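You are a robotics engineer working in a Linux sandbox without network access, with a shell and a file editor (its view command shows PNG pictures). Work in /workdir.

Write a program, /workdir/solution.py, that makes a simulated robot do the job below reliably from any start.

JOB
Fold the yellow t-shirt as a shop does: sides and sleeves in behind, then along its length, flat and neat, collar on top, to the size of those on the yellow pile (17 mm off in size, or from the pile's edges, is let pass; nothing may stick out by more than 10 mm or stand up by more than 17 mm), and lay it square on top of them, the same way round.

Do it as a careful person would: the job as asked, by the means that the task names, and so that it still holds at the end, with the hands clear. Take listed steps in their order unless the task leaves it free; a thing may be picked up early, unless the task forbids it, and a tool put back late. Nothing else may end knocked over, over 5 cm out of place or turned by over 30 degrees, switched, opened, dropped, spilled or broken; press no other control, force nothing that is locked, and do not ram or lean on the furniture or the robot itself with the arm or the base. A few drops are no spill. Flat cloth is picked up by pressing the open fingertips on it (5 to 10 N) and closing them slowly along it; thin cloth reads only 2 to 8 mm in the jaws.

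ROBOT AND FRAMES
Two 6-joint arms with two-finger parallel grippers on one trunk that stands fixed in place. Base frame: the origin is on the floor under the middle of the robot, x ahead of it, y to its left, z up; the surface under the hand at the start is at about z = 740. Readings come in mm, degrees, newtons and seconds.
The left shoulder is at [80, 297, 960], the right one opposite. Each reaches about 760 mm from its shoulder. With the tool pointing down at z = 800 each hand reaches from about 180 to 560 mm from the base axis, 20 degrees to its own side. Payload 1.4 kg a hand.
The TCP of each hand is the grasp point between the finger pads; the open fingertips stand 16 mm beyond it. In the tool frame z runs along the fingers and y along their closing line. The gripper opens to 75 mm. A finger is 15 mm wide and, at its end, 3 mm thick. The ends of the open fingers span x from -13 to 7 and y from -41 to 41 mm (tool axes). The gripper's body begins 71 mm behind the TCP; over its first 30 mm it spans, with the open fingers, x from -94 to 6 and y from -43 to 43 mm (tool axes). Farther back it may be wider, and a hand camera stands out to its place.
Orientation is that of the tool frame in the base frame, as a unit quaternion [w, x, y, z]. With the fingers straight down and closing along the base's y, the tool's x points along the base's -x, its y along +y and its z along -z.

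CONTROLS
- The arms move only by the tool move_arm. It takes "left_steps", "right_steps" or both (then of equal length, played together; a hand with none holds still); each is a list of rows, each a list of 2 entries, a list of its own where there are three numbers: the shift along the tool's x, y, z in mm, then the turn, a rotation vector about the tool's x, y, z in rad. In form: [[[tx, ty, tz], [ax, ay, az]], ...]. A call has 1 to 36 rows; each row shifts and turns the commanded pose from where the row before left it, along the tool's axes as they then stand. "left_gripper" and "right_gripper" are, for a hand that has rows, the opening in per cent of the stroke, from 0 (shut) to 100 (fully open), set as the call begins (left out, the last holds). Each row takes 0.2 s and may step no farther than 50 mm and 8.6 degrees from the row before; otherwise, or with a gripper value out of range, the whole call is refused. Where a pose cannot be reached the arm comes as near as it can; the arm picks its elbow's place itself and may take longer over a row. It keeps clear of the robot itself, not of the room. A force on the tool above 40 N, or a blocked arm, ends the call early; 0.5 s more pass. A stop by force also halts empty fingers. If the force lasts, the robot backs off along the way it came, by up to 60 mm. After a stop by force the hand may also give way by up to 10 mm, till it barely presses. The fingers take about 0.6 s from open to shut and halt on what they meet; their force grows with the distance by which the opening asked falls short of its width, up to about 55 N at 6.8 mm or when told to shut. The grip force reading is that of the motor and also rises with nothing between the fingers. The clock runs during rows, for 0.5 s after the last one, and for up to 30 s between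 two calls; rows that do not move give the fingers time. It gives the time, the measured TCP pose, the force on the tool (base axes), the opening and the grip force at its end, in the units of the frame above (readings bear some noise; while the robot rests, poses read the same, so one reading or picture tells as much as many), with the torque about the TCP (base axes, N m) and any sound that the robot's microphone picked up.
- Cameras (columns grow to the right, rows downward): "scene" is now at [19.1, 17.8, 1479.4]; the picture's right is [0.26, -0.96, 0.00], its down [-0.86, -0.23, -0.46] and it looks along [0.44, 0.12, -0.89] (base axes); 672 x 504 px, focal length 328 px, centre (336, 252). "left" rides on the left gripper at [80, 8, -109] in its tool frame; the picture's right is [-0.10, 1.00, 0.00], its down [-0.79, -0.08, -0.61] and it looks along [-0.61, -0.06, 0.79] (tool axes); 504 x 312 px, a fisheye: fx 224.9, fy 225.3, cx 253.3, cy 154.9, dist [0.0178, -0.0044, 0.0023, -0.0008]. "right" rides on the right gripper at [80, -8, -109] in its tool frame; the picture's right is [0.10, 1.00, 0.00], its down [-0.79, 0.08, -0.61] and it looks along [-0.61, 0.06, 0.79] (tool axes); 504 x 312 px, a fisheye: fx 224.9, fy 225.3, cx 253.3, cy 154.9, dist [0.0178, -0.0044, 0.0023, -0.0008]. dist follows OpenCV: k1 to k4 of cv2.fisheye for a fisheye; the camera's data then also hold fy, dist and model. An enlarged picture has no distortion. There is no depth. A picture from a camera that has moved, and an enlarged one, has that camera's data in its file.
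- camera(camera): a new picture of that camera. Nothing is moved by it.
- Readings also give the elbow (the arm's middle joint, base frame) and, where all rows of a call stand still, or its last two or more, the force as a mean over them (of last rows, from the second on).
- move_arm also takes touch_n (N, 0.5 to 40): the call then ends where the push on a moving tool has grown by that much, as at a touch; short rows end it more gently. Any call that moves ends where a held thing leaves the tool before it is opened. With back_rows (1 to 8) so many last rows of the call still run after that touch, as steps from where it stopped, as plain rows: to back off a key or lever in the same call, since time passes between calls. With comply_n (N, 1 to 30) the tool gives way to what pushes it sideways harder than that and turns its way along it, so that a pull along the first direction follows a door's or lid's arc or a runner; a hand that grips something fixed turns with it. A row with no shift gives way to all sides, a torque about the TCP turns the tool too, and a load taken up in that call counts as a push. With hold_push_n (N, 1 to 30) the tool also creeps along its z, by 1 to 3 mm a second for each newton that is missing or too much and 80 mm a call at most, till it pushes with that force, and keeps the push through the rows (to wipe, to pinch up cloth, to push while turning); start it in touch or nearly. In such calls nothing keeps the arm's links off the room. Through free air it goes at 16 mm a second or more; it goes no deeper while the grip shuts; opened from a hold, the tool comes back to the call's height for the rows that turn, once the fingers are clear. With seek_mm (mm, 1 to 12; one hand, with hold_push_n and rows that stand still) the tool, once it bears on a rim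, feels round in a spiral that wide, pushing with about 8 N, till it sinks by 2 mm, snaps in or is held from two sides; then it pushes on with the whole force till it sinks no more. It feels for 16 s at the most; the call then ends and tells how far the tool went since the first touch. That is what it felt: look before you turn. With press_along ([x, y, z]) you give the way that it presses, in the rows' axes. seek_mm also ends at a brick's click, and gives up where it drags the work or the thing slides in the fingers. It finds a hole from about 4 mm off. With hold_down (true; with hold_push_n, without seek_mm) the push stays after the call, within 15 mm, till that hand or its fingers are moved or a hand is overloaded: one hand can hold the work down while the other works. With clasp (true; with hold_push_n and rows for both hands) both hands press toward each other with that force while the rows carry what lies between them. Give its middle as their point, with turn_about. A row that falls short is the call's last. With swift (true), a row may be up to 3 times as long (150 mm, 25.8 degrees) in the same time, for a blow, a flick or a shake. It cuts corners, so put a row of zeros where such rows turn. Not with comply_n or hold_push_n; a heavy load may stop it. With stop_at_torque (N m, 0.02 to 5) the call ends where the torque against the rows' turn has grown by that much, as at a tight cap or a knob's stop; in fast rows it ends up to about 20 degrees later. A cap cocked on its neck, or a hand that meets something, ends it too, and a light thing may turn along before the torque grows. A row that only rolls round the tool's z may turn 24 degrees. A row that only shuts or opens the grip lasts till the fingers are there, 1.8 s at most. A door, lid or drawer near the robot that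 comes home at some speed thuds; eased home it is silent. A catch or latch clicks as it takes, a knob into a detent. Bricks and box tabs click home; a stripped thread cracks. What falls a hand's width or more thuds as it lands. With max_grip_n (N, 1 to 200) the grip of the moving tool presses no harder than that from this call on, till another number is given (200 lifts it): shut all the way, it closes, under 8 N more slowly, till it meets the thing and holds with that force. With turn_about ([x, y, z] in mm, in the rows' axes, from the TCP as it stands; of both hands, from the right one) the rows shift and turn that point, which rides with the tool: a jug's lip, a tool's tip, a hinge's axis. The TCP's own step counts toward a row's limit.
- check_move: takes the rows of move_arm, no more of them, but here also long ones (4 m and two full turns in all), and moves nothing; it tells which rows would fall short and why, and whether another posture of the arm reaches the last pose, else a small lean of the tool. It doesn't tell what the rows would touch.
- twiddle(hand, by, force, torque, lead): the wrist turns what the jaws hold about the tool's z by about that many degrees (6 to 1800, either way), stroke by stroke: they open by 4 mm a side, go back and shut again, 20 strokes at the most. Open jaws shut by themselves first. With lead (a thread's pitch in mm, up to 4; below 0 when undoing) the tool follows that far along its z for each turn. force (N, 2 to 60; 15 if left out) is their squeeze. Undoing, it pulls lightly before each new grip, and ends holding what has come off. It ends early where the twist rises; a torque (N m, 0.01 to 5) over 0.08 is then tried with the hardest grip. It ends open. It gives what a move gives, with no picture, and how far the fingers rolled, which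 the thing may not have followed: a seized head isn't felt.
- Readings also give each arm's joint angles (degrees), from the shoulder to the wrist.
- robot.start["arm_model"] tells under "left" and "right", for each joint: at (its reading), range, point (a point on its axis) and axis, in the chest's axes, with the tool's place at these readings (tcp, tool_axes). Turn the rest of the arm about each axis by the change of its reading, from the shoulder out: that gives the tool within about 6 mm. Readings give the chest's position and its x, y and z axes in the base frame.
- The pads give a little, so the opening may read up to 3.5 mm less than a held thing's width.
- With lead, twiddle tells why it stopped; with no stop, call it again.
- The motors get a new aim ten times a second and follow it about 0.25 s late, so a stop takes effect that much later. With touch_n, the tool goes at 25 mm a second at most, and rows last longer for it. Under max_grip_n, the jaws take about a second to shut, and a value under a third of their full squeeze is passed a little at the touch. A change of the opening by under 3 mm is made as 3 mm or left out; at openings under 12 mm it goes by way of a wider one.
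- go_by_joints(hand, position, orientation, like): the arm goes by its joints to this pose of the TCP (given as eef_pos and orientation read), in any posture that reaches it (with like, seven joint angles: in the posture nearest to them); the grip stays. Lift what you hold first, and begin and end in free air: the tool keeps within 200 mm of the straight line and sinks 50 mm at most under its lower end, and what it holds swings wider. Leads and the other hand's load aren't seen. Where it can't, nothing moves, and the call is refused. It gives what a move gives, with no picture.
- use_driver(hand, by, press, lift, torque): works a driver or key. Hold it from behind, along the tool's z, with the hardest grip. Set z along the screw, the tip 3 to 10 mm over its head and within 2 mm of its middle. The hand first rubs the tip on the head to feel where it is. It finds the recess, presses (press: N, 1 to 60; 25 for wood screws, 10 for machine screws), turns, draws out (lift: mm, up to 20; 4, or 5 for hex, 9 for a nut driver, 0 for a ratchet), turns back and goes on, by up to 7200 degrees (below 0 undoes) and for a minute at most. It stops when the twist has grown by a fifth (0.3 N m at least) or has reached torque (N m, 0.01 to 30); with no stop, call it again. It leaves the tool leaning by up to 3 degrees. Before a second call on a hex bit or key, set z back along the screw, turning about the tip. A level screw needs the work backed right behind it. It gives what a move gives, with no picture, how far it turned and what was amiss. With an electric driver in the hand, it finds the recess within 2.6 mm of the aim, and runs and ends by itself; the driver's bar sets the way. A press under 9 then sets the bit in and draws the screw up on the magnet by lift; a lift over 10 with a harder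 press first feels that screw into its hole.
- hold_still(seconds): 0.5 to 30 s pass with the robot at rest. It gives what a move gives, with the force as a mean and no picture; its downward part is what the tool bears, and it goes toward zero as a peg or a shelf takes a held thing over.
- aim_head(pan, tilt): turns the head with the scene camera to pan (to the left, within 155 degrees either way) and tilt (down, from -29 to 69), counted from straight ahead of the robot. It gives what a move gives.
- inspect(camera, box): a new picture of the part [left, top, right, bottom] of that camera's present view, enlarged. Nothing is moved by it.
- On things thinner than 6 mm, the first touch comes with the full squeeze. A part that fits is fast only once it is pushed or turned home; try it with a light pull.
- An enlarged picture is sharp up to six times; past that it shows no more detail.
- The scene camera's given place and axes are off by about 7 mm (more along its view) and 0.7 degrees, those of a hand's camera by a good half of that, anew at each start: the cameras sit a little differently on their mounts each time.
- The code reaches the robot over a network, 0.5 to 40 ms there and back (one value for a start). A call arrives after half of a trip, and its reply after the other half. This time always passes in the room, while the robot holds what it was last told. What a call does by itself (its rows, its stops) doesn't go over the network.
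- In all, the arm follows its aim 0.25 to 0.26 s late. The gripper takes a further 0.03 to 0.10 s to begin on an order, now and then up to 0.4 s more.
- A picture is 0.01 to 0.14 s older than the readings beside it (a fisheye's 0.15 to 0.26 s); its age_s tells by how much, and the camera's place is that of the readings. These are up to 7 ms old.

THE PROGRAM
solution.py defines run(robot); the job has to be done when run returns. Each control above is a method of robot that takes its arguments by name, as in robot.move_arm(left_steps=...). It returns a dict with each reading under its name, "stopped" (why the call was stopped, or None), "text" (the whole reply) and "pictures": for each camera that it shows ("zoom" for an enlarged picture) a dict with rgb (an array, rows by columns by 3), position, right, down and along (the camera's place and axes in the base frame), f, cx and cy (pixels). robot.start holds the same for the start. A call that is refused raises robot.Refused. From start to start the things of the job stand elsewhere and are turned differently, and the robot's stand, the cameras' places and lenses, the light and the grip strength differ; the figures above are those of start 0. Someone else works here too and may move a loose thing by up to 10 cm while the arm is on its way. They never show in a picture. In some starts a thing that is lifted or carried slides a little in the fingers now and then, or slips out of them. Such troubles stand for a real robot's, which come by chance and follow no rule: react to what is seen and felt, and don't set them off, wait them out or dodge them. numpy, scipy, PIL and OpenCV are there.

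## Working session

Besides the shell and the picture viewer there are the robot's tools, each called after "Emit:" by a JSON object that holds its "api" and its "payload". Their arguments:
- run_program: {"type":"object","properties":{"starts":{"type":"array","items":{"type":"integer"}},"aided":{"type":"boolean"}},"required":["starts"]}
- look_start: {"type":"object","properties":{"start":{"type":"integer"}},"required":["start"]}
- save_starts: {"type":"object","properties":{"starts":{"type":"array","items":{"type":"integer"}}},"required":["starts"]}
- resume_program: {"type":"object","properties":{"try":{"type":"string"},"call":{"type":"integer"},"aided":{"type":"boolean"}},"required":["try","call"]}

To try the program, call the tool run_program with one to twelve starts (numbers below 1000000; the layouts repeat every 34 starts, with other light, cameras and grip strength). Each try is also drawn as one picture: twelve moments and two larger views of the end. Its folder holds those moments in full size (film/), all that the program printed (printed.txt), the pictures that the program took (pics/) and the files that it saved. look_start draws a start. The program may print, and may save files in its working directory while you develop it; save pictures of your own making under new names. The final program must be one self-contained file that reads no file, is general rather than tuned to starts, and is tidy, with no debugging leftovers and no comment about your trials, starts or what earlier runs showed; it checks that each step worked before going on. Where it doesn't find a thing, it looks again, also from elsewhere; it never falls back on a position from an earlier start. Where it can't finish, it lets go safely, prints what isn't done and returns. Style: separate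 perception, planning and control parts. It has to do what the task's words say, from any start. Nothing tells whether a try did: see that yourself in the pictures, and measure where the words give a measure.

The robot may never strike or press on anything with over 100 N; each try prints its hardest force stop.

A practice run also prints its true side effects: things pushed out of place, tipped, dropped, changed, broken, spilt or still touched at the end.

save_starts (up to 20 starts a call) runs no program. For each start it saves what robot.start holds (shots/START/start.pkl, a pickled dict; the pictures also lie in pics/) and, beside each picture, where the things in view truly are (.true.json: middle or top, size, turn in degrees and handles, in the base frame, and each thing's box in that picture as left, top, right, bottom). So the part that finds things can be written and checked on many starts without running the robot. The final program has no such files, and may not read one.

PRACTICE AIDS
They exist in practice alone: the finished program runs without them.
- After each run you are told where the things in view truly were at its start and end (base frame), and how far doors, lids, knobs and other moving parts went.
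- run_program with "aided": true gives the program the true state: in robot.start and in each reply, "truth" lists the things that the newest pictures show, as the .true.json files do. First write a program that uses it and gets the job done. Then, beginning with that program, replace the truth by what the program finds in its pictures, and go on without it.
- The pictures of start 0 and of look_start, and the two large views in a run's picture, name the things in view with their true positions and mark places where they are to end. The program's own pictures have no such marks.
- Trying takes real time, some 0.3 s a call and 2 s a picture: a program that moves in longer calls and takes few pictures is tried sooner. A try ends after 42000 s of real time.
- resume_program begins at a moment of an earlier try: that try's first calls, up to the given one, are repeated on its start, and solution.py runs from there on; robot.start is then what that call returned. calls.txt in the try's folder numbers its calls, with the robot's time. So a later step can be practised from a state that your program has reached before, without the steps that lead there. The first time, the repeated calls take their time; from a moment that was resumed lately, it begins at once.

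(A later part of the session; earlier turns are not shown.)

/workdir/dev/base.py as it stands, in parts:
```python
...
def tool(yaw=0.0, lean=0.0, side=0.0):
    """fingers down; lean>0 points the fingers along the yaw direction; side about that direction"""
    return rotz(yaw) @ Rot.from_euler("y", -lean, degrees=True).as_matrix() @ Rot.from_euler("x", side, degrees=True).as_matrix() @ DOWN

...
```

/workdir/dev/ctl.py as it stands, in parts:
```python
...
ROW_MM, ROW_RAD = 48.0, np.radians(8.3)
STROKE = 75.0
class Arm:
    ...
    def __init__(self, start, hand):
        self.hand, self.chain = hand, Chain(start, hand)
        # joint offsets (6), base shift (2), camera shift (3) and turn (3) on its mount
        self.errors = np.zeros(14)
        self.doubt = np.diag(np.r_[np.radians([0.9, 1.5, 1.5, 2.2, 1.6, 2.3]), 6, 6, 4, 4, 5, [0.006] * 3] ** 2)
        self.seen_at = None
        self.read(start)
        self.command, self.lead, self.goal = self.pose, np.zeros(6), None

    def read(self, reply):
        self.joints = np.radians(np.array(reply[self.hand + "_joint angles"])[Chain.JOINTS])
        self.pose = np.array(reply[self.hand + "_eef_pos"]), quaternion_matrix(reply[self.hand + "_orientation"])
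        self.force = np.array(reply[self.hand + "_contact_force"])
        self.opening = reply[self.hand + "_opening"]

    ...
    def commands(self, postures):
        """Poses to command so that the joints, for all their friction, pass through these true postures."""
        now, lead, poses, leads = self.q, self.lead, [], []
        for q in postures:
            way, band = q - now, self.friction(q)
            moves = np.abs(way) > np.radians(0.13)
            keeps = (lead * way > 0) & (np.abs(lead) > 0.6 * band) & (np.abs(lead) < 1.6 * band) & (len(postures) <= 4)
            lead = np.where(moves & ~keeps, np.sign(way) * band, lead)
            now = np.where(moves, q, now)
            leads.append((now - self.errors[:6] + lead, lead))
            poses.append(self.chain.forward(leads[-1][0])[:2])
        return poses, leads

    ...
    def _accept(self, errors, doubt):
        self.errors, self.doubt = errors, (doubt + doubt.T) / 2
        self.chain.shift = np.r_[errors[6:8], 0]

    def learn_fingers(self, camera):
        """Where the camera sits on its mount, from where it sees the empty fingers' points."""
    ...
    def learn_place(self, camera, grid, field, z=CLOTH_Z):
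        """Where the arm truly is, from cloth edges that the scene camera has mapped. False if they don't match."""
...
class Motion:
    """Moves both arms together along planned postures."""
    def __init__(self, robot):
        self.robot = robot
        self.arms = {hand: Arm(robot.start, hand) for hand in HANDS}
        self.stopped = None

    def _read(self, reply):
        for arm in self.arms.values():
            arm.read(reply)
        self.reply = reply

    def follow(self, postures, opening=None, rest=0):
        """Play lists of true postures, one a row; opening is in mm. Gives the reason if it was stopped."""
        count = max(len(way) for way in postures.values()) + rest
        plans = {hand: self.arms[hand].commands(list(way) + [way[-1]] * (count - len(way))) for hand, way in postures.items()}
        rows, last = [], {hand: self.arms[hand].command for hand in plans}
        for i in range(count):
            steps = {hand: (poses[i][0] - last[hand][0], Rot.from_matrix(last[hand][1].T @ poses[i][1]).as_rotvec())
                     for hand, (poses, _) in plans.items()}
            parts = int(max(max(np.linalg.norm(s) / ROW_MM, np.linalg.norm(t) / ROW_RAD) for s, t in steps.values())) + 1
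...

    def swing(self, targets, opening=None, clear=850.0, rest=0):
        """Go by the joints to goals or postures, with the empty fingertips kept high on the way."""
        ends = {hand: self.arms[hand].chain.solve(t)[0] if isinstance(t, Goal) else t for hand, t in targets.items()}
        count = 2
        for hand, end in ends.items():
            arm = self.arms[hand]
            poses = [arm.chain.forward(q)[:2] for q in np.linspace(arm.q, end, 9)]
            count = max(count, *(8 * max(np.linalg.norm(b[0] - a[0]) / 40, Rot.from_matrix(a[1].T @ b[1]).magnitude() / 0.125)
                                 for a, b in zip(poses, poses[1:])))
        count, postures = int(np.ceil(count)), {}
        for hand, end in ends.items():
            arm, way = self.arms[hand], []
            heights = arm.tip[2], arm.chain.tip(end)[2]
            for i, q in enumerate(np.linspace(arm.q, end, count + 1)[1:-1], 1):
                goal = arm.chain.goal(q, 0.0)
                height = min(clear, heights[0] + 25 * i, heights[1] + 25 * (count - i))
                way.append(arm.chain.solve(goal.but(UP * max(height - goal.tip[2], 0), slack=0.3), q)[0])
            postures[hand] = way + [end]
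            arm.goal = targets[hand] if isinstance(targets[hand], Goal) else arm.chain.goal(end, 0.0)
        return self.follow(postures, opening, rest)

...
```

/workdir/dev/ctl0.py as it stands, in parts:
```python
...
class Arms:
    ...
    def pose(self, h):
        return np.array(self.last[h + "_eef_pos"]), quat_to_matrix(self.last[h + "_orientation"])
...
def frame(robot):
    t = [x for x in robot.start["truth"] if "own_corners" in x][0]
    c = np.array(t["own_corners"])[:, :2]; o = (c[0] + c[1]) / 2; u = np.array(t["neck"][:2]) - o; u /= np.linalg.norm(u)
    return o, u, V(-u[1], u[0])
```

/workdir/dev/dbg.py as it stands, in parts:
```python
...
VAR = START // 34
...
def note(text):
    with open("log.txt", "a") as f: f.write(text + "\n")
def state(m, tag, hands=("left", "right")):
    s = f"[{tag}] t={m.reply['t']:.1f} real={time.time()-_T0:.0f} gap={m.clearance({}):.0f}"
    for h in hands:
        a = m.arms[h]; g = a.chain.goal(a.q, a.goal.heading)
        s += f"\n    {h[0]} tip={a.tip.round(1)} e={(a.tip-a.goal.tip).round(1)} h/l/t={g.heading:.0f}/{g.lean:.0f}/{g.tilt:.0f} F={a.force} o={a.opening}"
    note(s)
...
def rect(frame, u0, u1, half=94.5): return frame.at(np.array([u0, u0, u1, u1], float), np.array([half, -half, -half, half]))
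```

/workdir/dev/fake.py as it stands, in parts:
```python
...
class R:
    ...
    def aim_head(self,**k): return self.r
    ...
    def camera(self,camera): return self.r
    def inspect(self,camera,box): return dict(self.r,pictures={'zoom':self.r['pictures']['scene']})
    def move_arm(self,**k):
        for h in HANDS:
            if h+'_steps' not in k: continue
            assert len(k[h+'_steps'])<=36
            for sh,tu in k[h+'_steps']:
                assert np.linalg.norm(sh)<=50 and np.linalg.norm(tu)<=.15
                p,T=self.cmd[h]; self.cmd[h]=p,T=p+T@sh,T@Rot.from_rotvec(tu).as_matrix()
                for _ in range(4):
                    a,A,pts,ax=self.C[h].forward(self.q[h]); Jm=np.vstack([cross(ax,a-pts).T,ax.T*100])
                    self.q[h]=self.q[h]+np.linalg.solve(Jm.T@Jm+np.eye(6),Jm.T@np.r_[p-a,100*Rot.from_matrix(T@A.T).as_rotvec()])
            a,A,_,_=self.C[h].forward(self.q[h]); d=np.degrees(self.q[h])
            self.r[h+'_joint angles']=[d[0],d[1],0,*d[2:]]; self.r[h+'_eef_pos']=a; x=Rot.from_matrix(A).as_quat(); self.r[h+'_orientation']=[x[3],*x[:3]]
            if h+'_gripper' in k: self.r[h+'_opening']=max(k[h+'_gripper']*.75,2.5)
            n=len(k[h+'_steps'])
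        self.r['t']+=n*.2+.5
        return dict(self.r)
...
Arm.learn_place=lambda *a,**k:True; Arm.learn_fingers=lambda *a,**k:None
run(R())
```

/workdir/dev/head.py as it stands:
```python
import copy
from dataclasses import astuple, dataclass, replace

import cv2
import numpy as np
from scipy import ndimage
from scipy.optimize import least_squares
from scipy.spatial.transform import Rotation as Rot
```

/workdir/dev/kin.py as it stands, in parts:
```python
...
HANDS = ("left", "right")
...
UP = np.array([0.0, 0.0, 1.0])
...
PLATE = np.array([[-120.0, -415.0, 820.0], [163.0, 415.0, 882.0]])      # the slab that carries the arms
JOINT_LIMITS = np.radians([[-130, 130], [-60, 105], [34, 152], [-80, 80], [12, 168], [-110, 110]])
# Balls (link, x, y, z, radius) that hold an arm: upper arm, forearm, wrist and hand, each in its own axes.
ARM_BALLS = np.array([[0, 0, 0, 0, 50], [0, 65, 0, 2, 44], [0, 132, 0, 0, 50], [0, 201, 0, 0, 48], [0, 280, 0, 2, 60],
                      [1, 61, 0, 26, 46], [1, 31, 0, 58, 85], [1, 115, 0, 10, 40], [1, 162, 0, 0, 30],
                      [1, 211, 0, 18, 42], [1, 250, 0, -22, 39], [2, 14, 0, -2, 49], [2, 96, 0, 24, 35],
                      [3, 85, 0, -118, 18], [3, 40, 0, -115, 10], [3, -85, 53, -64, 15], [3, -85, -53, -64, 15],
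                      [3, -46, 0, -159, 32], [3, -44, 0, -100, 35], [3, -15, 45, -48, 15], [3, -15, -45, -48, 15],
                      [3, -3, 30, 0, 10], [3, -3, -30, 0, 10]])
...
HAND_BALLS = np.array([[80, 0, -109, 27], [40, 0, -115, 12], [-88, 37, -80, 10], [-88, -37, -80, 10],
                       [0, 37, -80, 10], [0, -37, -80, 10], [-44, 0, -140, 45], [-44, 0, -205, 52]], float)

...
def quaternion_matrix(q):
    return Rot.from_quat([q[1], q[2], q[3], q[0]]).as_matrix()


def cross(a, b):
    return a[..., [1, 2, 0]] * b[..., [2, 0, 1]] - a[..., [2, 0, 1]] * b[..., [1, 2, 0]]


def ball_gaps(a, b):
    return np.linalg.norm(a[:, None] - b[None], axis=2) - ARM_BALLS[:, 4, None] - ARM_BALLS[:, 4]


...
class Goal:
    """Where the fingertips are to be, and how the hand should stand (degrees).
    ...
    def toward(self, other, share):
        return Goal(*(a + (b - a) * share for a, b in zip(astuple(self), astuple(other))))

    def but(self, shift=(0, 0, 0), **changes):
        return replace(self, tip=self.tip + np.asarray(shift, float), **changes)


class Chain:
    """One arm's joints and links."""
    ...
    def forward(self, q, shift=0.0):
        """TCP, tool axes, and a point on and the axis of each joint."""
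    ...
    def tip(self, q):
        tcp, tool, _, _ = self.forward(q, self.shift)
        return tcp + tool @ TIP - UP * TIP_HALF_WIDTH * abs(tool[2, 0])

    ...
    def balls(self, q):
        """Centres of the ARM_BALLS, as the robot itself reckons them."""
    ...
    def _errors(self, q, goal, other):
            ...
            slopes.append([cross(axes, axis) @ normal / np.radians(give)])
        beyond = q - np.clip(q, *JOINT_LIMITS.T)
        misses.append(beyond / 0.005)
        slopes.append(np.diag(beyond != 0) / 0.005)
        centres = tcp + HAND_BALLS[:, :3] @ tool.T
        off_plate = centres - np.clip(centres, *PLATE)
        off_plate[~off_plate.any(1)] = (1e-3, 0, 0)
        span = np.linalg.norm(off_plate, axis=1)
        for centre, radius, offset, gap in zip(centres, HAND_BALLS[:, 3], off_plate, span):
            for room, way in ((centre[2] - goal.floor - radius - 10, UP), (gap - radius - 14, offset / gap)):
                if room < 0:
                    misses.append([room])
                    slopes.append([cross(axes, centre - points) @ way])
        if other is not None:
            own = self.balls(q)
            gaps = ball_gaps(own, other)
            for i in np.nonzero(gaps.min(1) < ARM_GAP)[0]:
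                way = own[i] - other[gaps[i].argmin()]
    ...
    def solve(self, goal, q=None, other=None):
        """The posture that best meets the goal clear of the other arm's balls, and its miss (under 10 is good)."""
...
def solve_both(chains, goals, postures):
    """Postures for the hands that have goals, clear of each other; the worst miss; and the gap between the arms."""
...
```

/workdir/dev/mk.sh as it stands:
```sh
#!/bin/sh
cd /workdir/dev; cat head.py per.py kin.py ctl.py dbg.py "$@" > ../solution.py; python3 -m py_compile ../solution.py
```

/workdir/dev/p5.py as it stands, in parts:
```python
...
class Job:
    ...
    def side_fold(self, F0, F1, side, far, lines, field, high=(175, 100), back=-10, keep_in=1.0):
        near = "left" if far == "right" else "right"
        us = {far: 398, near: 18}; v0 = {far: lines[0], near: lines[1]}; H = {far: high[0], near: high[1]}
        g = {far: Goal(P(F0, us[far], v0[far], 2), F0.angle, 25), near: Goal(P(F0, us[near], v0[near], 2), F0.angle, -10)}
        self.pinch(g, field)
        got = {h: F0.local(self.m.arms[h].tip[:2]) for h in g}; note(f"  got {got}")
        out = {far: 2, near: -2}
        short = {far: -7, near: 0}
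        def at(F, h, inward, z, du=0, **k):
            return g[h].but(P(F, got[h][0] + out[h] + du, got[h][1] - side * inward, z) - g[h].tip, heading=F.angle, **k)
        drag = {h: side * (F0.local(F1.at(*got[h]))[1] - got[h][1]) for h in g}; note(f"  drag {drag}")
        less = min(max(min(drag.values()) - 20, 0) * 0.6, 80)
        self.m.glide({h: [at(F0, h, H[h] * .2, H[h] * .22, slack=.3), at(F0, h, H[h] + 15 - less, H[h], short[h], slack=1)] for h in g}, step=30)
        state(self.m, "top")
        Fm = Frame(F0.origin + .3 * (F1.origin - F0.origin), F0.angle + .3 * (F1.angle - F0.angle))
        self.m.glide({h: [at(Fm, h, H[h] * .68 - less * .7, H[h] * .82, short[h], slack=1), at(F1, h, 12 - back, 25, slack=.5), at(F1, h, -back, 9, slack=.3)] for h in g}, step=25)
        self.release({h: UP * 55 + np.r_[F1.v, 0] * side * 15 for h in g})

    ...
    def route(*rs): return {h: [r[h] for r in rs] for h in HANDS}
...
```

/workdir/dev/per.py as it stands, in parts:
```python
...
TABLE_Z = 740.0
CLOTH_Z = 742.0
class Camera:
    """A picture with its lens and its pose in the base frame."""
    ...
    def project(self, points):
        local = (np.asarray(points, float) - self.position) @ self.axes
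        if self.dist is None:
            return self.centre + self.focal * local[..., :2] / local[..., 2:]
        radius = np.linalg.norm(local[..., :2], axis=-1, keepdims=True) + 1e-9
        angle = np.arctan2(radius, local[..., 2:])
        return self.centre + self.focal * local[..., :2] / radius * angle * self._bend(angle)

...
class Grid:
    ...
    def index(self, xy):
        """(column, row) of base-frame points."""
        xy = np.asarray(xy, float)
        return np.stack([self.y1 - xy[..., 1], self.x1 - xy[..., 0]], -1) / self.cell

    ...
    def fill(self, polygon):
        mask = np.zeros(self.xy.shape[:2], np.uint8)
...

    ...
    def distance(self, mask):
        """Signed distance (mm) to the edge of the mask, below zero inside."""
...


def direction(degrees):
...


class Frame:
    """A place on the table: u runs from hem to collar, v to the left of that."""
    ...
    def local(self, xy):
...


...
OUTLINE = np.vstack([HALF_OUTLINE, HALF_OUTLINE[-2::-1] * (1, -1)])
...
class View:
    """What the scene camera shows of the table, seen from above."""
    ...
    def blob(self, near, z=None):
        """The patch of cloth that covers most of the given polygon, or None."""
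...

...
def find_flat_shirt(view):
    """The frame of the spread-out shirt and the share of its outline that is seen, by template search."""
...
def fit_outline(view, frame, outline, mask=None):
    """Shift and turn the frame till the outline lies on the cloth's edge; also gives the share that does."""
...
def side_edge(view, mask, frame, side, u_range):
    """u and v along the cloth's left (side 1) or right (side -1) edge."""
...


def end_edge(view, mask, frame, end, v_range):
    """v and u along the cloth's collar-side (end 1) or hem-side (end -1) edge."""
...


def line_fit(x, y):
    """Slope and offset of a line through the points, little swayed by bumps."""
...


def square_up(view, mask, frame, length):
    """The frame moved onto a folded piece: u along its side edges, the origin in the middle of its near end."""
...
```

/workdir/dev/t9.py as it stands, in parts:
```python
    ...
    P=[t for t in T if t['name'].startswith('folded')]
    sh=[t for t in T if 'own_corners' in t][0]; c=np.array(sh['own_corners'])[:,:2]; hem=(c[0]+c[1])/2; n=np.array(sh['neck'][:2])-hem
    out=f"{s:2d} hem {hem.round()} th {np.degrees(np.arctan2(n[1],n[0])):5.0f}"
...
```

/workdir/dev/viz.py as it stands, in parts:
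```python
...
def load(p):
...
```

```bash
cd /workdir/dev; cat fit1.py | head -30; cat p4.py; ls ../runs/007_start0
```

```text
from base import *
import pickle
np.set_printoptions(precision=2,suppress=True,linewidth=160)
U=ArmModel.USED
out={}
for s in (0,1,2,3,4,6,7,8):
    D,pics,st=pickle.load(open(f'../runs/007_start{s}/data.pkl','rb'))
    for h in HANDS:
        M=ArmModel(st,h); rows=[]; fe=[]
        for d in D:
            r=d['r']; q=np.radians(np.array(r[h+'_joint angles'])[U]); p=np.array(r[h+'_eef_pos']);R=quat_to_matrix(r[h+'_orientation'])
            pm,Rm=M.fk(q); fe.append(np.r_[p-pm,np.degrees(Rot.from_matrix(R@Rm.T).as_rotvec())])
            qm,_=M.ik(p,R,q); qc,_=M.ik(*d['cmd'][h],q); 
            p0,R0=d['prev'][h];p1,R1=d['cmd'][h]
            sl=Slerp([0,1],Rot.from_matrix([R0,R1])); path=[];qq=qc
            for a in np.linspace(1,0,9): qq,_=M.ik(p0+(p1-p0)*a,sl(a).as_matrix(),qq); path.append(qq)
            rows.append((d['kind'],qm,qc,np.array(path[::-1]),np.array(r[h+'_contact_force']),np.array(r[h+'_ft_torque'])))
        out[s,h]=(M,rows)
        fe=np.array(fe)
        e=np.degrees([b[1]-b[2] for b in rows]); dq=np.degrees([b[3][-1]-b[3][-2] for b in rows]); L=np.array([b[0]=='long' for b in rows])
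        db=[];bi=[];sd=[]
        for j in range(6):
            k=L&(abs(dq[:,j])>.7); X=np.c_[np.ones(k.sum()),-np.sign(dq[k,j])]; c=np.linalg.lstsq(X,e[k,j],rcond=None)[0]; bi.append(c[0]);db.append(c[1]);sd.append(np.std(e[k,j]-X@c))
        print(s,h[0],'fk',np.abs(fe).max(0)[:3].max().round(1),'band',np.array(db),'bias',np.array(bi),'sd',np.array(sd))
pickle.dump(out,open('/tmp/fit1.pkl','wb'))
import pickle, os
def run(robot):
    A=Arms(robot); o,u,v=frame(robot); rng=np.random.default_rng(int(abs(o[0]*7+o[1])))
    M={h:ArmModel(robot.start,h) for h in HANDS}; D=[]; pics=[]
    def rec(kind,prev):
        D.append(dict(kind=kind,prev=prev,cmd=dict(A.cmd),r={k:x for k,x in A.last.items() if k not in('pictures','text','truth')}))
    for i in range(22):
        tg={}
        for h,sg in (('left',1),('right',-1)):
            while True:
                p=V(rng.uniform(280,640),sg*rng.uniform(130,330),rng.uniform(830,960)); az=np.degrees(np.arctan2(p[1]-sg*300,p[0]-60))
                R=tool(az+rng.uniform(-20,20),rng.uniform(-10,40))@rotz(rng.uniform(-60,60)*(i%2))
                q,e=M[h].ik(p,R)
                if e<1 and np.all(q>M[h].range[:,0]+.15) and np.all(q<M[h].range[:,1]-.15) and q[2]>.4: break
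            tg[h]=(p,R)
        prev=dict(A.cmd); A.go(step=rng.uniform(15,45),**tg); rec('long',prev)
        prev=dict(A.cmd); A.still(n=1); rec('still',prev)
        for h in HANDS: pics.append((len(D)-1,h,A.shot(h)))
        for k in range(2):
            d=rng.normal(size=3); d*=rng.uniform(5,30)/np.linalg.norm(d)
            prev=dict(A.cmd); A.by(d,step=10); rec('short',prev)
    pickle.dump((D,pics,{k:x for k,x in robot.start.items() if k!='pictures'}),open('data.pkl','wb'))
    print(os.getcwd(), round(time.time()-A.t0))
calls.txt
data.pkl
film
film.png
pics
printed.txt
solution.py
```

```bash
cd /workdir/dev; cat > fit8.py <<'E'
exec(open('t2.py').read().split("if __name__")[0]+open('kin.py').read())
np.set_printoptions(precision=2)
def ik(C,p,T,q):
    for _ in range(8):
        a,A,pts,ax=C.forward(q); J=np.vstack([cross(ax,a-pts).T,ax.T*100])
        q=q+np.linalg.solve(J.T@J+1e-3*np.eye(6),J.T@np.r_[p-a,100*Rot.from_matrix(T@A.T).as_rotvec()])
    return q
for s in (0,1,2,3,4):
    D,pics,st=pickle.load(open(f'../runs/007_start{s}/data.pkl','rb'))
    for h in HANDS:
        C=Chain(st,h); E=[];TAU=[]
        for d in D:
            r=d['r']; q=np.radians(np.array(r[h+'_joint angles'])[Chain.JOINTS])
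            qm=ik(C,np.array(r[h+'_eef_pos']),quaternion_matrix(r[h+'_orientation']),q); qc=ik(C,*d['cmd'][h],q)
            a,A,pts,ax=C.forward(qm); J=np.vstack([cross(ax,a-pts).T/1000,ax.T])
            E.append(qc-qm); TAU.append(-J.T@np.r_[r[h+'_contact_force'],r[h+'_ft_torque']])
        E,TAU=np.array(E),np.array(TAU)
        print(s,h,np.array([np.polyfit(E[:,j],TAU[:,j],1)[0] for j in range(6)]),np.array([np.corrcoef(E[:,j],TAU[:,j])[0,1] for j in range(6)]),np.array([np.polyfit(E[:,j],TAU[:,j],1)[1] for j in range(6)]))
E
python3 fit8.py
```

```text
0 left [ 1.52 -5.15 10.01 -6.24  0.85  0.61] [ 0.15 -0.43  0.48 -0.37  0.16  0.36] [ 0.03 -0.11 -0.37 -0.31 -0.    0.03]
0 right [ 6.22 -1.95  1.04 -1.13 -0.04  1.94] [ 0.28 -0.27  0.12 -0.1  -0.01  0.5 ] [-0.05 -0.13 -0.1  -0.04 -0.01 -0.02]
1 left [ 9.86  0.02  0.01 -0.05 -0.22  1.05] [ 0.35  0.06  0.02 -0.07 -0.02  0.34] [-0.03 -0.15 -0.08 -0.07  0.    0.01]
1 right [10.11 -9.46 17.14 -3.7   0.17  2.52] [ 0.41 -0.55  0.51 -0.21  0.02  0.62] [-0.01 -0.04  0.15 -0.02  0.01  0.01]
2 left [14.29 -8.66 23.91 -7.51  1.98  2.44] [ 0.39 -0.5   0.7  -0.28  0.28  0.53] [-0.   -0.09  0.08 -0.02  0.02  0.  ]
2 right [17.4  -8.35 48.65 -9.38  0.94  2.41] [ 0.57 -0.52  0.89 -0.34  0.15  0.57] [-0.   -0.17  0.24 -0.05 -0.01 -0.  ]
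3 left [ 9.16 -1.71  1.85 -7.15  2.4   2.71] [ 0.33 -0.26  0.19 -0.41  0.39  0.5 ] [-0.   -0.1  -0.13 -0.14  0.01 -0.01]
3 right [  9.83  -8.52  12.94 -10.01   0.13   1.74] [ 0.26 -0.55  0.55 -0.5   0.02  0.44] [-0.01  0.01  0.41  0.17  0.01  0.01]
4 left [ 11.68 -11.45  37.24 -13.29   2.19   1.94] [ 0.25 -0.61  0.81 -0.48  0.35  0.46] [ 0.   -0.1   0.02 -0.05  0.01 -0.  ]
4 right [ 13.92 -10.98  43.95  -9.68   0.42   2.18] [ 0.55 -0.62  0.91 -0.31  0.07  0.57] [-0.03 -0.1  -0.18 -0.15  0.01 -0.01]
```

```bash
cd /workdir/runs; grep -h -E "SHORT|STOP" 008_start*/log.txt | cut -c1-260 | sed -E 's/[0-9]+/N/g' | sort | uniq -c | sort -rn | head -20; grep -h -E "SHORT" 008_start43/log.txt | head -3; python3 - <<'E'
import pickle
d=pickle.load(open('009_start0/data.pkl','rb')); print(d.keys(), len(d['body']))
import collections,re
c=collections.Counter()
for s in (0,1,2):
    for b in pickle.load(open(f'009_start{s}/data.pkl','rb'))['body']:
        c[re.sub(r'-?[0-9.]+','N',b[3])[:200]]+=1
for k,v in c.most_common(8): print(v,k)
E
```

```text
     30   SHORT left row N (row N: the arm would meet the other arm; short by N.N mm and N.N degrees)
     29   SHORT right row N (row N: the arm would meet the other arm; short by N.N mm and N.N degrees)
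     12   SHORT right row N (row N: the arm would meet the robot's body; short by N.N mm and N.N degrees)
     10   SHORT right row N (row N: joint N at its end (N is at the shoulder); short by N.N mm and N.N degrees)
      5   STOP stopped in row N (left hand): the arm was blocked (arm near the other arm); the commanded pose is now the measured one
      5   SHORT left row N (row N: joint N at its end (N is at the shoulder); short by N.N mm and N.N degrees)
      3   SHORT left row N (row N: the arm is stretched; short by N.N mm and N.N degrees)
      2   STOP stopped in row N (right hand): the force on the tool passed its limit at N N (the readings are from after the stop); the commanded pose is now the measured one
      2   STOP stopped in row N (left hand): the force on the tool passed its limit at N N (the readings are from after the stop); the commanded pose is now the measured one
      2   SHORT left row N (row N: the arm would meet the robot's body; short by N.N mm and N.N degrees)
      2   SHORT left row N (row N: the arm can't take that pose from this posture; short by N.N mm and N.N degrees)
      1   STOP stopped in row N (right hand): the held thing left the tool; the commanded pose is now the measured one
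      1   STOP stopped in row N (right hand): the force on the tool passed its limit at N N (the readings are from after the stop) (hand on the other arm); the commanded pose is now the measured one
      1   STOP stopped in row N (left hand): the arm was blocked (forearm on the other arm); the commanded pose is now the measured one
  SHORT left row 4 (row 4: the arm would meet the other arm; short by 7.0 mm and 0.0 degrees)
  SHORT left row 3 (row 3: the arm would meet the other arm; short by 29.0 mm and 4.0 degrees)
  SHORT right row 3 (row 3: the arm would meet the other arm; short by 3.0 mm and 1.0 degrees)
dict_keys(['data', 'body', 'start']) 90
30 every row is in reach
15 left hand would fall short: row N, N, N, N, N, N, N, N, N, N, N, N, N (row N: the arm would meet the robot's body; short by N mm and N degrees; no clear posture reaches the last pose from here)
13 right hand would fall short: row N, N, N, N, N, N, N, N, N, N, N, N, N (row N: the arm would meet the robot's body; short by N mm and N degrees; no clear posture reaches the last pose from here)
12 left hand would fall short: row N, N, N, N, N, N, N, N, N, N, N, N (row N: the arm would meet the robot's body; short by N mm and N degrees; no clear posture reaches the last pose from here)
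11 right hand would fall short: row N, N, N, N, N, N, N, N, N, N, N, N, N, N, N, N (row N: the arm would meet the robot's body; short by N mm and N degrees; no clear posture reaches the last pose from he
10 left hand would fall short: row N, N, N, N, N, N, N, N, N, N, N, N, N, N (row N: the arm would meet the robot's body; short by N mm and N degrees; no clear posture reaches the last pose from here)
10 right hand would fall short: row N, N, N, N, N, N, N, N, N, N, N, N (row N: the arm would meet the robot's body; short by N mm and N degrees; no clear posture reaches the last pose from here)
10 right hand would fall short: row N, N, N, N, N, N, N, N, N, N, N, N, N, N, N (row N: the arm would meet the robot's body; short by N mm and N degrees; no clear posture reaches the last pose from here)
```

```bash
cd /workdir/dev; sed -n 22,41p p6.py; cat > fit9.py <<'E'
exec(open('t2.py').read().split("if __name__")[0]+open('kin.py').read())
import re
def ik(C,p,T,q):
    for _ in range(6):
        a,A,pts,ax=C.forward(q); J=np.vstack([cross(ax,a-pts).T,ax.T*100])
        q=q+np.linalg.solve(J.T@J+1e-1*np.eye(6),J.T@np.r_[p-a,100*Rot.from_matrix(T@A.T).as_rotvec()])
    return q
out=[];ok=[]
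for s in (0,1,2):
    d=pickle.load(open(f'../runs/009_start{s}/data.pkl','rb')); st=d['start']
    if s==0: print(st['arm_model']['left']['range'])
    for h,q,poses,text in d['body']:
        C=Chain(st,h); m=re.search(r'\(row (\d+): the arm would meet the robot',text)
        if not m and 'every' not in text: continue
        n=int(m[1]) if m else len(poses); G=[]
        for p,T in poses[:n]:
            q=ik(C,p,T,q); tcp,tool,_,_=C.forward(q)
            c=np.vstack([tcp+HAND_BALLS[:,:3]@tool.T]); g=np.linalg.norm(c-np.clip(c,*PLATE),axis=1)-HAND_BALLS[:,3]
            b=C.balls(q)[11:]; g2=np.linalg.norm(b-np.clip(b,*PLATE),axis=1)-ARM_BALLS[11:,4]
            G.append((g.min(),g.argmin(),g2.min(),g2.argmin()+11,*tcp))
        (out if m else ok).append(G[-1] if m else min(G))
print(np.array(sorted(out))[-25:].round()); print(np.percentile(np.array(out)[:,[0,2]],[0,10,50,90,100],axis=0)); print(np.array(sorted(ok))[:6].round())
E
python3 fit9.py
```

```text
        A = np.linspace(1.6, -0.4, 60); G = np.array([m.clearance(at(a)) for a in A])
        if G[0] < 130 or G.min() > -20: continue
        a0, a1 = A[np.argmax(G < 130) - 1], A[np.argmax(G < -20)]
        way = [at(a) for a in np.linspace(a0, a1, 30)]
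        pre = [{h: m.arms[h].q + (way[0][h] - m.arms[h].q) * s for h in HANDS} for s in np.linspace(0, 1, 7)[1:-1]]
        try: r = robot.check_move(**{h + "_steps": rows(h, [C[h].forward(w[h])[:2] for w in pre + way]) for h in HANDS})
        except robot.Refused as e: note("refused " + str(e)[:200]); continue
        if n < 4: note(r["text"]); note(str(list(r)))
        n += 1; data.append((pre + way, r["text"]))
    body = []; t0 = time.time()
    while time.time() - t0 < 40:
        h = rng.choice(HANDS); y = C[h].side * rng.uniform(-250, 520); z = rng.uniform(745, 900); b = C[h].points[0]
        g = Goal(np.array([340, y, z]), np.degrees(np.arctan2(y - b[1], 150)) + rng.uniform(-80, 80), rng.uniform(-30, 40))
        q, miss = C[h].solve(g)
        if miss > 20: continue
        poses = [C[h].forward(m.arms[h].q + (q - m.arms[h].q) * s)[:2] for s in np.linspace(0, 1, 6)[1:]]
        poses += [(poses[-1][0] - (8 * i, 0, 0), poses[-1][1]) for i in range(1, 30)]
        try: body.append((h, q, poses, robot.check_move(**{h + "_steps": rows(h, poses)})["text"]))
        except robot.Refused as e: pass
    pickle.dump(dict(data=data, body=body, start={k: v for k, v in robot.start.items() if k != "pictures"}), open("data.pkl", "wb"))
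[[-148.0, 173.0], [-88.0, 118.0], [0.0, 0.0], [2.0, 175.0], [-88.0, 88.0], [2.0, 178.0], [-118.0, 118.0]]
[[  56.    4.   -4.   21.  195.  -54.  868.]
 [  58.    4.    1.   21.  190. -277.  869.]
 [  60.    2.   16.   21.  164. -273.  909.]
 [  61.    4.  -10.   21.  184.   73.  875.]
 [  62.    4.   -6.   21.  170. -157.  874.]
 [  66.    4.  -10.   21.  121. -416.  879.]
 [  68.    3.  -10.   22.  180. -262.  882.]
 [  69.    5.   -7.   22.  135. -373.  886.]
 [  70.    3.    0.   22.  142. -210.  893.]
 [  73.    2.   14.   21.  166. -361.  907.]
 [  74.    5.   -5.   22.  140. -370.  887.]
 [  76.    4.   -1.   21.  172. -231.  888.]
 [  78.    3.    8.   22.  119. -251.  900.]
 [  80.    5.   -0.   22.  170.  194.  892.]
 [  80.    0.    9.   21.  176. -360.  900.]
 [  81.    0.   23.   22.  208. -350.  895.]
 [  82.    3.   10.   22.  134.  328.  902.]
 [  89.    3.   22.   22.  133.  233.  915.]
 [  91.    0.   24.   21.  159.  307.  915.]
 [  94.    3.   14.   22.  123.  175.  906.]
 [  94.    0.   32.   22.  190. -268.  916.]
 [  95.    0.   28.   22.  200.  249.  912.]
 [  96.    0.   21.   21.  123.  225.  913.]
 [ 100.    5.   21.   22.  157. -341.  913.]
 [ 101.    4.   21.   21.  106.  183.  913.]]
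[[-27.  -19.5]
 [-20.9 -14.2]
 [ 11.8  -3.4]
 [ 60.3   9.4]
 [101.1  32.4]]
[[ -10.    0.   -4.   13.  -29.  168.  958.]
 [  -2.    0.  -20.   11. -229. -296.  808.]
 [   1.    0.   13.   13.  117. -508.  790.]
 [  16.    0.   -4.   21.  114.  108.  886.]
 [  24.    0.  -10.   21.  130. -131.  877.]
 [  44.    2.   22.   15.  105. -520.  795.]]
```

```bash
cd /workdir/dev
python3 - <<'E'
s=open('kin.py').read()
s=s.replace('''[-44, 0, -140, 45], [-44, 0, -205, 52]], float)''','''[-44, 0, -140, 45], [-44, 0, -205, 52],
                       [-3, 25, 0, 24], [-3, -25, 0, 24]], float)''')
s=s.replace('''        for centre, radius, offset, gap in zip(centres, HAND_BALLS[:, 3], off_plate, span):
            for room, way in ((centre[2] - goal.floor - radius - 10, UP), (gap - radius - 14, offset / gap)):''','''        for centre, (_, _, z, radius), offset, gap in zip(centres, HAND_BALLS, off_plate, span):
            over_floor = centre[2] - goal.floor - radius - 10 if z < 0 else 0.0
            for room, way in ((over_floor, UP), (gap - radius - 20, offset / gap)):''')
s=s.replace("[34, 152], [-80, 80]","[34, 152], [-78, 78]")
open('kin.py','w').write(s)
s=open('ctl.py').read()
s=s.replace("        self.chain.shift = np.r_[errors[6:8], 0]\n","        self.chain.shift, self.chain.offsets = np.r_[errors[6:8], 0], errors[:6]\n")
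a=s.index("    def follow(self"); b=s.index("    def swing(self")
s=s[:a]+'''    def _call(self, rows, opening=None, **options):
        for hand in rows:
            options[hand + "_steps"] = rows[hand]
            if opening is not None:
                options[hand + "_gripper"] = 100 * opening / STROKE
        self._read(self.robot.move_arm(**options))
        self.stopped = self.reply["stopped"]
        if self.stopped:
            note(f"  STOP {self.stopped}")
            for hand in rows:
                self.arms[hand].halted()

    def _find_command(self, hands):
        """After a row fell short the commanded pose is unknown; a stop at the slightest push makes it the measured one."""
        for way in (1, -1, 1):
            self._call({hand: [[(self.arms[hand].pose[1].T @ UP * way * 6).tolist(), [0, 0, 0]]] * 3 for hand in hands},
                       touch_n=0.5)
            if self.stopped:
                return
        for hand in hands:
            self.arms[hand].halted()

    def follow(self, postures, opening=None, rest=0):
        """Play lists of true postures, one a row; opening is in mm. Gives the reason if it ended early."""
        count = max(len(way) for way in postures.values()) + rest
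        plans = {hand: self.arms[hand].commands(list(way) + [way[-1]] * (count - len(way))) for hand, way in postures.items()}
        rows, last = [], {hand: self.arms[hand].command for hand in plans}
        for i in range(count):
            steps = {hand: (poses[i][0] - last[hand][0], Rot.from_matrix(last[hand][1].T @ poses[i][1]).as_rotvec())
                     for hand, (poses, _) in plans.items()}
            parts = int(max(max(np.linalg.norm(s) / ROW_MM, np.linalg.norm(t) / ROW_RAD) for s, t in steps.values())) + 1
            for _ in range(parts):
                row = {}
                for hand, (shift, turn) in steps.items():
                    place, tool = last[hand]
                    last[hand] = place + shift / parts, tool @ Rot.from_rotvec(turn / parts).as_matrix()
                    row[hand] = [(tool.T @ shift / parts).tolist(), (turn / parts).tolist()], last[hand], plans[hand][1][i]
                rows.append(row)
        for first in range(0, len(rows), 36):
            chunk = rows[first:first + 36]
            self._call({hand: [row[hand][0] for row in chunk] for hand in plans}, opening)
            reason = self.stopped or next((text for key, text in self.reply.items() if "hand out of reach" in key), None)
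            if reason:
                if not self.stopped:
                    note(f"  SHORT {[k[:5] for k in self.reply if 'out of reach' in k]} {reason}")
                    self._find_command(plans)
                return reason
            for hand in plans:
                _, self.arms[hand].command, told = chunk[-1][hand]
                self.arms[hand].lead = told - self.arms[hand].joints
        return None

    def postures(self):
        return {hand: arm.q for hand, arm in self.arms.items()}

    def glide(self, route, step=25.0, opening=None, rest=0):
        """Move the fingertips through a list of {hand: goal}, in straight lines of `step` mm a row."""
        postures, now = {hand: [] for hand in route[0]}, self.postures()
        for ends in route:
            starts = {hand: self.arms[hand].goal for hand in ends}
            length = max(max(np.linalg.norm(ends[h].tip - starts[h].tip) / step,
                             np.abs(np.subtract(astuple(ends[h])[1:4], astuple(starts[h])[1:4])).max() / 6) for h in ends)
            count = max(1, int(np.ceil(length - 0.05)))
            for i in range(1, count + 1):
                now, miss, gap = solve_both(self.chains, {h: starts[h].toward(ends[h], i / count) for h in ends}, now)
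                for hand in ends:
                    postures[hand].append(now[hand])
            if miss > 15 or gap < 30: note(f"  hard goal miss {miss:.0f} gap {gap:.0f} " + " ".join(f"{h[0]} {ends[h].tip.round()} q {np.degrees(now[h]).round()}" for h in ends))
            for hand in ends:
                self.arms[hand].goal = ends[hand]
        return self.follow(postures, opening, rest)

    def clearance(self, postures):
        """The least gap between the two arms in these postures."""
        return ball_gaps(*(arm.chain.balls(postures.get(hand, arm.q)) for hand, arm in self.arms.items())).min()

    def travel(self, goals, opening=None):
        """Swing to the goals together, or one arm after the other where that keeps them farther apart."""
        ends, _, _ = solve_both(self.chains, goals, {h: q for h, q in self.postures().items() if h not in goals})

        def gap(order):
            at, least = {}, 40.0
            for hands in order:
                for share in np.linspace(0.1, 1, 10):
                    at.update({h: self.arms[h].q + share * (ends[h] - self.arms[h].q) for h in hands})
                    least = min(least, self.clearance(at))
            return least - 5 * len(order)

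        order = max([[tuple(goals)]] + ([[("left",), ("right",)], [("right",), ("left",)]] if len(goals) > 1 else []), key=gap)
        if gap(order) < 25: note(f"  travel {order} gap {gap(order):.0f}")
        for hands in order:
            reason = self.swing({hand: ends[hand] for hand in hands}, opening)
            if reason:
                return reason
            for hand in hands:
                self.arms[hand].goal = goals[hand]
        return None

'''+s[b:]
a=s.index("    def swing(self")
s=s[:a]+'''    def swing(self, ends, opening=None, clear=850.0):
        """Go by the joints to these postures, with the empty fingertips kept high on the way."""
        count = 2
        for hand, end in ends.items():
            arm = self.arms[hand]
            poses = [arm.chain.forward(q)[:2] for q in np.linspace(arm.q, end, 9)]
            count = max(count, *(8 * max(np.linalg.norm(b[0] - a[0]) / 40, Rot.from_matrix(a[1].T @ b[1]).magnitude() / 0.125)
                                 for a, b in zip(poses, poses[1:])))
        count, postures = int(np.ceil(count)), {}
        for hand, end in ends.items():
            arm, way = self.arms[hand], []
            heights = arm.tip[2], arm.chain.tip(end)[2]
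            for i, q in enumerate(np.linspace(arm.q, end, count + 1)[1:-1], 1):
                goal = arm.chain.goal(q, 0.0)
                height = min(clear, heights[0] + 25 * i, heights[1] + 25 * (count - i))
                way.append(arm.chain.solve(goal.but(UP * max(height - goal.tip[2], 0), slack=0.3), q)[0])
            postures[hand] = way + [end]
        return self.follow(postures, opening)

    def grip(self, hands, opening, **options):
        """Set the jaws and leave the arms as they are."""
        self._call({hand: [[[0, 0, 0], [0, 0, 0]]] for hand in hands}, opening, **options)
        return self.stopped
'''
s=s.replace('''            leads.append((now - self.errors[:6] + lead, lead))
            poses.append(self.chain.forward(leads[-1][0])[:2])
        return poses, leads''','''            told.append(now - self.errors[:6] + lead)
            poses.append(self.chain.forward(told[-1])[:2])
        return poses, told

    def halted(self):
        """A stop has made the measured pose the commanded one."""
        self.command, self.lead = self.pose, np.zeros(6)
        self.goal = replace(self.chain.goal(self.q, self.goal.heading), slack=self.goal.slack)''').replace("poses, leads = self.q, self.lead, [], []","poses, told = self.q, self.lead, [], []")
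s=s.replace("self.command, self.lead, self.goal = self.pose, np.zeros(6), None","self.command, self.lead, self.goal = self.pose, np.zeros(6), self.chain.goal(self.q, 0.0)")
s=s.replace("        self.stopped = None\n\n    def _read","        self.chains = {hand: arm.chain for hand, arm in self.arms.items()}\n        self.stopped = None\n\n    def _read")
open('ctl.py','w').write(s)
E
cat > job0.py <<'E'

PARK = {"left": Goal(np.array([150.0, 540, 1000]), 70, 10, slack=1), "right": Goal(np.array([90.0, -540, 1000]), -82, 10, slack=1)}
def P(frame, u, v, z=0.0): return np.r_[frame.at(u, v), TABLE_Z + z]
def centred(x, y, angle, length=442): return Frame(np.array([x, y]) - length / 2 * direction(angle), angle)
def between(a, b, shift, turn, length=442):
    mid = a.at(length / 2, 0) + shift * (b.at(length / 2, 0) - a.at(length / 2, 0))
    return centred(*mid, a.angle + turn * (b.angle - a.angle), length)

class Job:
    def __init__(self, robot):
        self.robot, self.m = robot, Motion(robot)
        robot.aim_head(pan=-10, tilt=60)
        self.scene = None; self.presses = []
    def zoom(self, poly, z=750):
        px = self.scene.project(np.c_[poly, np.full(len(poly), z)])
        mid, half = (px.max(0) + px.min(0)) / 2, ((px.max(0) - px.min(0)) / 2 / (4, 3)).max() * np.array([4, 3])
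        half = np.minimum(half, (336, 252)); mid = np.clip(mid, half, (672, 504) - half)
        r = self.robot.inspect(camera="scene", box=[int(x) for x in np.r_[mid - half, mid + half]])
        for t in r.get("truth", []):
            if "own_corners" in t: self.shirt = t; note(f"  TRUTH top {t['top_z']:.0f} own {np.array(t['own_corners'], int).tolist()} neck {t['neck']}")
        return Camera(r["pictures"]["zoom"])
    def look(self, poly=None):
        self.m.travel(PARK)
        if self.scene is None:
            r = self.robot.camera(camera="scene"); self.truth = r.get("truth")
            self.scene = Camera(r["pictures"]["scene"])
        self.view = View([self.scene] if poly is None else [self.zoom(poly)])
        return self.view
    def calibrate(self, hands, field, z=CLOTH_Z):
        for h in hands:
            cam = Camera(self.robot.camera(camera=h)["pictures"][h]); a = self.m.arms[h]
            a.learn_fingers(cam); a.learn_place(cam, self.view.grid, field, z)
    def best_heading(self, hand, way, headings):
        """way(heading) -> goals"""
        chain = self.m.chains[hand]
        def cost(heading):
            q, total = None, 0.0
            for goal in way(heading):
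                q, miss = chain.solve(goal, q); total += miss
            return total
        costs = [cost(h) for h in headings]; note(f"  headings {hand} {np.round(costs).astype(int)}")
        return headings[int(np.argmin(costs))]
    def pinch(self, goals, field, opening=40, press=14, z=CLOTH_Z):
        m = self.m
        m.travel({h: g.but(UP * 70) for h, g in goals.items()}, opening)
        if field is not None: self.calibrate(goals, field, z)
        m.glide([{h: g.but(UP * 28) for h, g in goals.items()}], step=15)
        todo = dict(goals)
        for attempt in range(3):
            free = {h: (m.arms[h].q, m.arms[h].lead) for h in todo}
            m.glide([{h: g.but(UP * -press) for h, g in todo.items()}], step=12)
            for _ in range(2):
                more = {h: press + 2 * attempt - (m.arms[h].tip[2] - m.arms[h].goal.tip[2]) for h in todo}
                more = {h: m.arms[h].goal.but(-UP * d) for h, d in more.items() if d > 4}
                if more: note("  deeper " + str(list(more))); m.glide([more], step=12)
            state(m, "press", todo)
            for h in todo: self.presses.append((h, m.arms[h].q, m.arms[h].lead, m.arms[h].goal.tip, m.arms[h].force, m.arms[h].errors))
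            pickle.dump(self.presses, open("presses.pkl", "wb"))
            m.grip(todo, 0, max_grip_n=40)
            state(m, "shut", todo)
            todo = {h: g for h, g in todo.items() if m.arms[h].opening < 0.8}
            if not todo: return True
            note("  MISSED " + str(list(todo)))
            m.glide([{h: g.but(UP * 22) for h, g in todo.items()}], step=15)
            m.grip(todo, opening + 8)
        return False
    def release(self, ways, opening=40):
        m = self.m
        state(m, "laid", ways)
        m.grip(ways, opening)
        m.glide([{h: m.arms[h].goal.but(w, slack=0.5) for h, w in ways.items()}], step=25)
    def slide(self, F0, F1, holds, field, length=442, z=10, leans=(20, 0), turn=1.0, **k):
        m = self.m
        frames = [between(F0, F1, min(1, 1.8 * s), s, length) for s in np.linspace(0, 1, 7)]
        def way(h, heading, uv, lean):
            return [Goal(P(F, *uv, z if i else 2), heading + turn * (F.angle - F0.angle), lean, slack=0.6 if i else 0) for i, F in enumerate(frames)]
        lean = dict(zip(HANDS, leans))
        heading = {h: self.best_heading(h, lambda x: way(h, x, holds[h], lean[h])[::3], list(range(-120, 121, 20))) for h in holds}
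        note(f"  heading {heading}")
        self.pinch({h: way(h, heading[h], holds[h], lean[h])[0] for h in holds}, field, **k)
        got = {h: F0.local(m.arms[h].tip[:2]) for h in holds}; note(f"  got {got}")
        ways = {h: way(h, heading[h], got[h], lean[h]) for h in holds}
        m.glide([{h: ways[h][0].but(UP * z) for h in holds}] + [{h: ways[h][i] for h in holds} for i in range(1, len(frames))], step=25)
        self.release({h: UP * 55 for h in holds})
    def flip(self, F0, side, edge_x, y, style, field):
        """grip the fold line on this side, lay face down with the flap on top; gives the new frame"""
        m = self.m
        us = {"left": 392, "right": 28}
        G = Frame((edge_x - side * 94, y - 221), 90)            # face down: the fold edge is at v = -side * 94
        turn = {"along": {"left": 0, "right": 0}, "across": {"left": -90, "right": 90}, "oblique": {"left": -45, "right": 45}}[style]
        g = {h: Goal(P(F0, us[h], side * 94, 2), F0.angle - 90 + turn[h], 12) for h in HANDS}
        self.pinch(g, field)
        got = {h: F0.local(m.arms[h].tip[:2]) for h in g}; note(f"  got {got}")
        def at(s, z, lean, slack=1.0):
            return {h: Goal(P(G, got[h][0], side * s - got[h][1], z), turn[h], lean if style != "across" else 12, slack=slack) for h in HANDS}
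        first = {h: g[h].but(P(F0, got[h][0], got[h][1] - side * 25, 60) - g[h].tip, slack=.5) for h in HANDS}
        m.glide([first, at(365, 395, 30 if side < 0 else 0)], step=35)
        state(m, "top"); self.zoom(rect(G, -60, 500, 330), 900)
        m.glide([at(335, 345, 30 if side < 0 else 0), at(20, 32, 10), at(0, 12, 10, .5)], step=25)
        self.release({h: UP * 55 + np.r_[G.v, 0] * -side * 12 for h in g})
        return G
    def fold_over(self, F, side, edge, field, over=15, loop=15, lean=25):
        """fold the flap on this side (v sign) over so that its edge comes to |v| = edge(u)"""
        m = self.m
        holds = {"left": (322, side * 222), "right": (30, side * 146)}
        out = side * np.sign(F.v[0])       # +1 where the flap lies away from the robot
        g = {h: Goal(P(F, *holds[h], 2), F.angle - 90, lean * out) for h in HANDS}
        self.pinch(g, field)
        got = {h: F.local(m.arms[h].tip[:2]) for h in g}; note(f"  got {got}")
        def arc(a, extra=0.0, z=None):
            goals = {}
            for h in HANDS:
                r = side * got[h][1] - edge(got[h][0])
                v = edge(got[h][0]) + r * np.cos(a) + (loop - extra) * a / np.pi
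                goals[h] = Goal(P(F, got[h][0], side * v, z if z is not None else 8 + (0.75 * r) * np.sin(a) + 12 * a / np.pi), F.angle - 90, lean * out * np.cos(a), slack=.4)
            return goals
        m.glide([arc(a, over) for a in np.radians([25, 55, 90, 125, 155, 180])] + [arc(np.pi, 0, 13)], step=22)
        self.release({h: UP * 55 + np.r_[F.v, 0] * -side * 15 for h in g})

def half_outline(side, edge=94):
    """outline with the flap on `side` folded in"""
    keep = OUTLINE[OUTLINE[:, 1] * side < 80]
    pts = [(0, side * edge), (418, side * edge)]
    return np.vstack([pts, keep]) if side > 0 else np.vstack([keep, pts[::-1]])
E
cat > p7.py <<'E'

def run(robot):
    J = Job(robot); m = J.m
    view = J.look(); F, share = find_flat_shirt(view)
    view = J.look(rect(F, -60, 500, 300)); F, share = fit_outline(view, F, OUTLINE)
    note(f"shirt {F.origin} {F.angle:.1f} {share:.2f}"); keep("0", view, F, [F.at(*OUTLINE.T)])
    side, style = [(1, "across"), (1, "along"), (-1, "along"), (-1, "oblique")][VAR % 4]
    T = centred(470 if side > 0 else 450, 140, 90)
    holds = [{"left": (362, 165), "right": (32, -132)}, {"left": (388, 110), "right": (32, -60)}, {"left": (318, 215), "right": (32, -132)}][VAR // 4 % 3]
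    J.slide(F, T, holds, view.grid.distance(view.blob(rect(F, 0, 400))))
    view = J.look(rect(T, -60, 500, 300)); F, share = fit_outline(view, T, OUTLINE)
    note(f"after0 shift {F.at(221, 0) - T.at(221, 0)} {F.angle - T.angle:.1f} share {share:.2f}"); keep("1", view, F, [F.at(*OUTLINE.T)])
    G = J.flip(F, side, 585 if side > 0 else 270, 130, style, view.grid.distance(view.blob(rect(F, 0, 400))))
    view = J.look(rect(G, -60, 500, 300)); mask = view.blob(rect(G, 0, 400))
    F2, share = fit_outline(view, G, half_outline(-side), mask)
    u, v = side_edge(view, mask, F2, -side, (10, 400)); line = line_fit(u, -side * v)
    note(f"after1 shift {G.local(F2.origin)} {F2.angle - G.angle:.1f} share {share:.2f} edge {v[::43]}")
    keep("2", view, F2, [F2.at(*half_outline(-side).T)])
    J.fold_over(F2, side, lambda u: 189 - np.polyval(line, u), view.grid.distance(mask), over=[15, 30, 0][VAR // 4 % 3])
    view = J.look(rect(F2, -60, 500, 300)); mask = view.blob(rect(F2, 0, 400))
    F3 = square_up(view, mask, F2, 440)
    (ul, vl), (ur, vr) = side_edge(view, mask, F3, 1, (10, 400)), side_edge(view, mask, F3, -1, (10, 400))
    collar = end_edge(view, mask, F3, 1, (-70, 70))[1].max()
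    note(f"after2 shift {F2.local(F3.origin)} {F3.angle - F2.angle:.1f} left {vl[::43]} right {vr[::43]} collar {collar}")
    keep("3", view, F3, [rect(F3, 0, 418)])
    state(m, "end")
E
sed -i 's/^    def move_arm(self,\*\*k):/    def move_arm(self,**k):\n        self.n=getattr(self,"n",0)+1/' fake.py
python3 - <<'E'
exec(open('head.py').read()+open('per.py').read()); exec(open('job0.py').read().split("def half_outline")[1].join(["def half_outline",""]))
print(half_outline(1)); print(half_outline(-1))
E
```

```text
[[   0.    94. ]
 [ 418.    94. ]
 [ 430.    65. ]
 [ 442.    53. ]
 [ 433.    42. ]
 [ 428.    22. ]
 [ 427.     0. ]
 [ 428.   -22. ]
 [ 433.   -42. ]
 [ 442.   -53. ]
 [ 430.   -65. ]
 [ 406.  -127. ]
 [ 388.  -170. ]
 [ 363.  -216. ]
 [ 339.  -255. ]
 [ 330.  -256. ]
 [ 252.  -204. ]
 [ 251.  -195. ]
 [ 261.  -169. ]
 [ 259.  -165. ]
 [   0.  -164.5]]
[[  0.  164.5]
 [259.  165. ]
 [261.  169. ]
 [251.  195. ]
 [252.  204. ]
 [330.  256. ]
 [339.  255. ]
 [363.  216. ]
 [388.  170. ]
 [406.  127. ]
 [430.   65. ]
 [442.   53. ]
 [433.   42. ]
 [428.   22. ]
 [427.    0. ]
 [428.  -22. ]
 [433.  -42. ]
 [442.  -53. ]
 [430.  -65. ]
 [418.  -94. ]
 [  0.  -94. ]]
```

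```bash
cd /workdir/dev; sed -i 's/over=15, loop=15, lean=25/over=15, loop=15, lean=-10/' job0.py; ./mk.sh job0.py p7.py; cat > /tmp/fk.sh <<'E'
#!/bin/sh
cd /workdir/dev
for s in "$@"; do echo "== $s"; python3 fake.py $s 2>&1 | tail -3; grep -E "hard|heading |travel|SHORT" /tmp/fake_start$s/log.txt | cut -c1-200; done
E
chmod +x /tmp/fk.sh; python3 - <<'E'
s=open('fake.py').read()
s=s.replace("run(R())","""if os.environ.get('IDEAL','1')=='1':
    _fo=fit_outline; _n=[0]
    def fit_outline(view,frame,outline,mask=None):
        _n[0]+=1
        return _fo(view,frame,outline,mask) if _n[0]<=2 else (frame,1.0)
    def side_edge(view,mask,frame,side,r): u=np.arange(*r,dtype=float); return u,np.full(len(u),94.*side)
    def end_edge(view,mask,frame,end,r): v=np.arange(*r,dtype=float); return v,np.full(len(v),(442. if _n[0]<99 else 229.) if end>0 else 0.)
    View.blob=lambda self,near,z=None: self.grid.fill(near)>0
run(R())""")
open('fake.py','w').write(s)
E
time /tmp/fk.sh 0 61 85 116 162
```

```text
== 0
  heading {'left': 0, 'right': 40}
== 61
  heading {'left': 0, 'right': 60}
  hard goal miss 167 gap 249 l [652.  78. 700.] q [21. 82. 34. 32. 94. 10.] r [ 358. -254.  700.] q [ 15.  39. 120.  21.  90. -45.]
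== 85
  heading {'left': 0, 'right': 40}
  hard goal miss 213 gap 134 l [643.  48. 700.] q [24. 82. 34. 31. 94. 12.] r [ 244. -147.  700.] q [ 40.  45. 114.  36.  90.  -0.]
== 116
  heading {'left': 0, 'right': 40}
== 162
  heading {'left': 20, 'right': 60}
real	0m24.560s
user	0m23.654s
sys	0m1.293s
```

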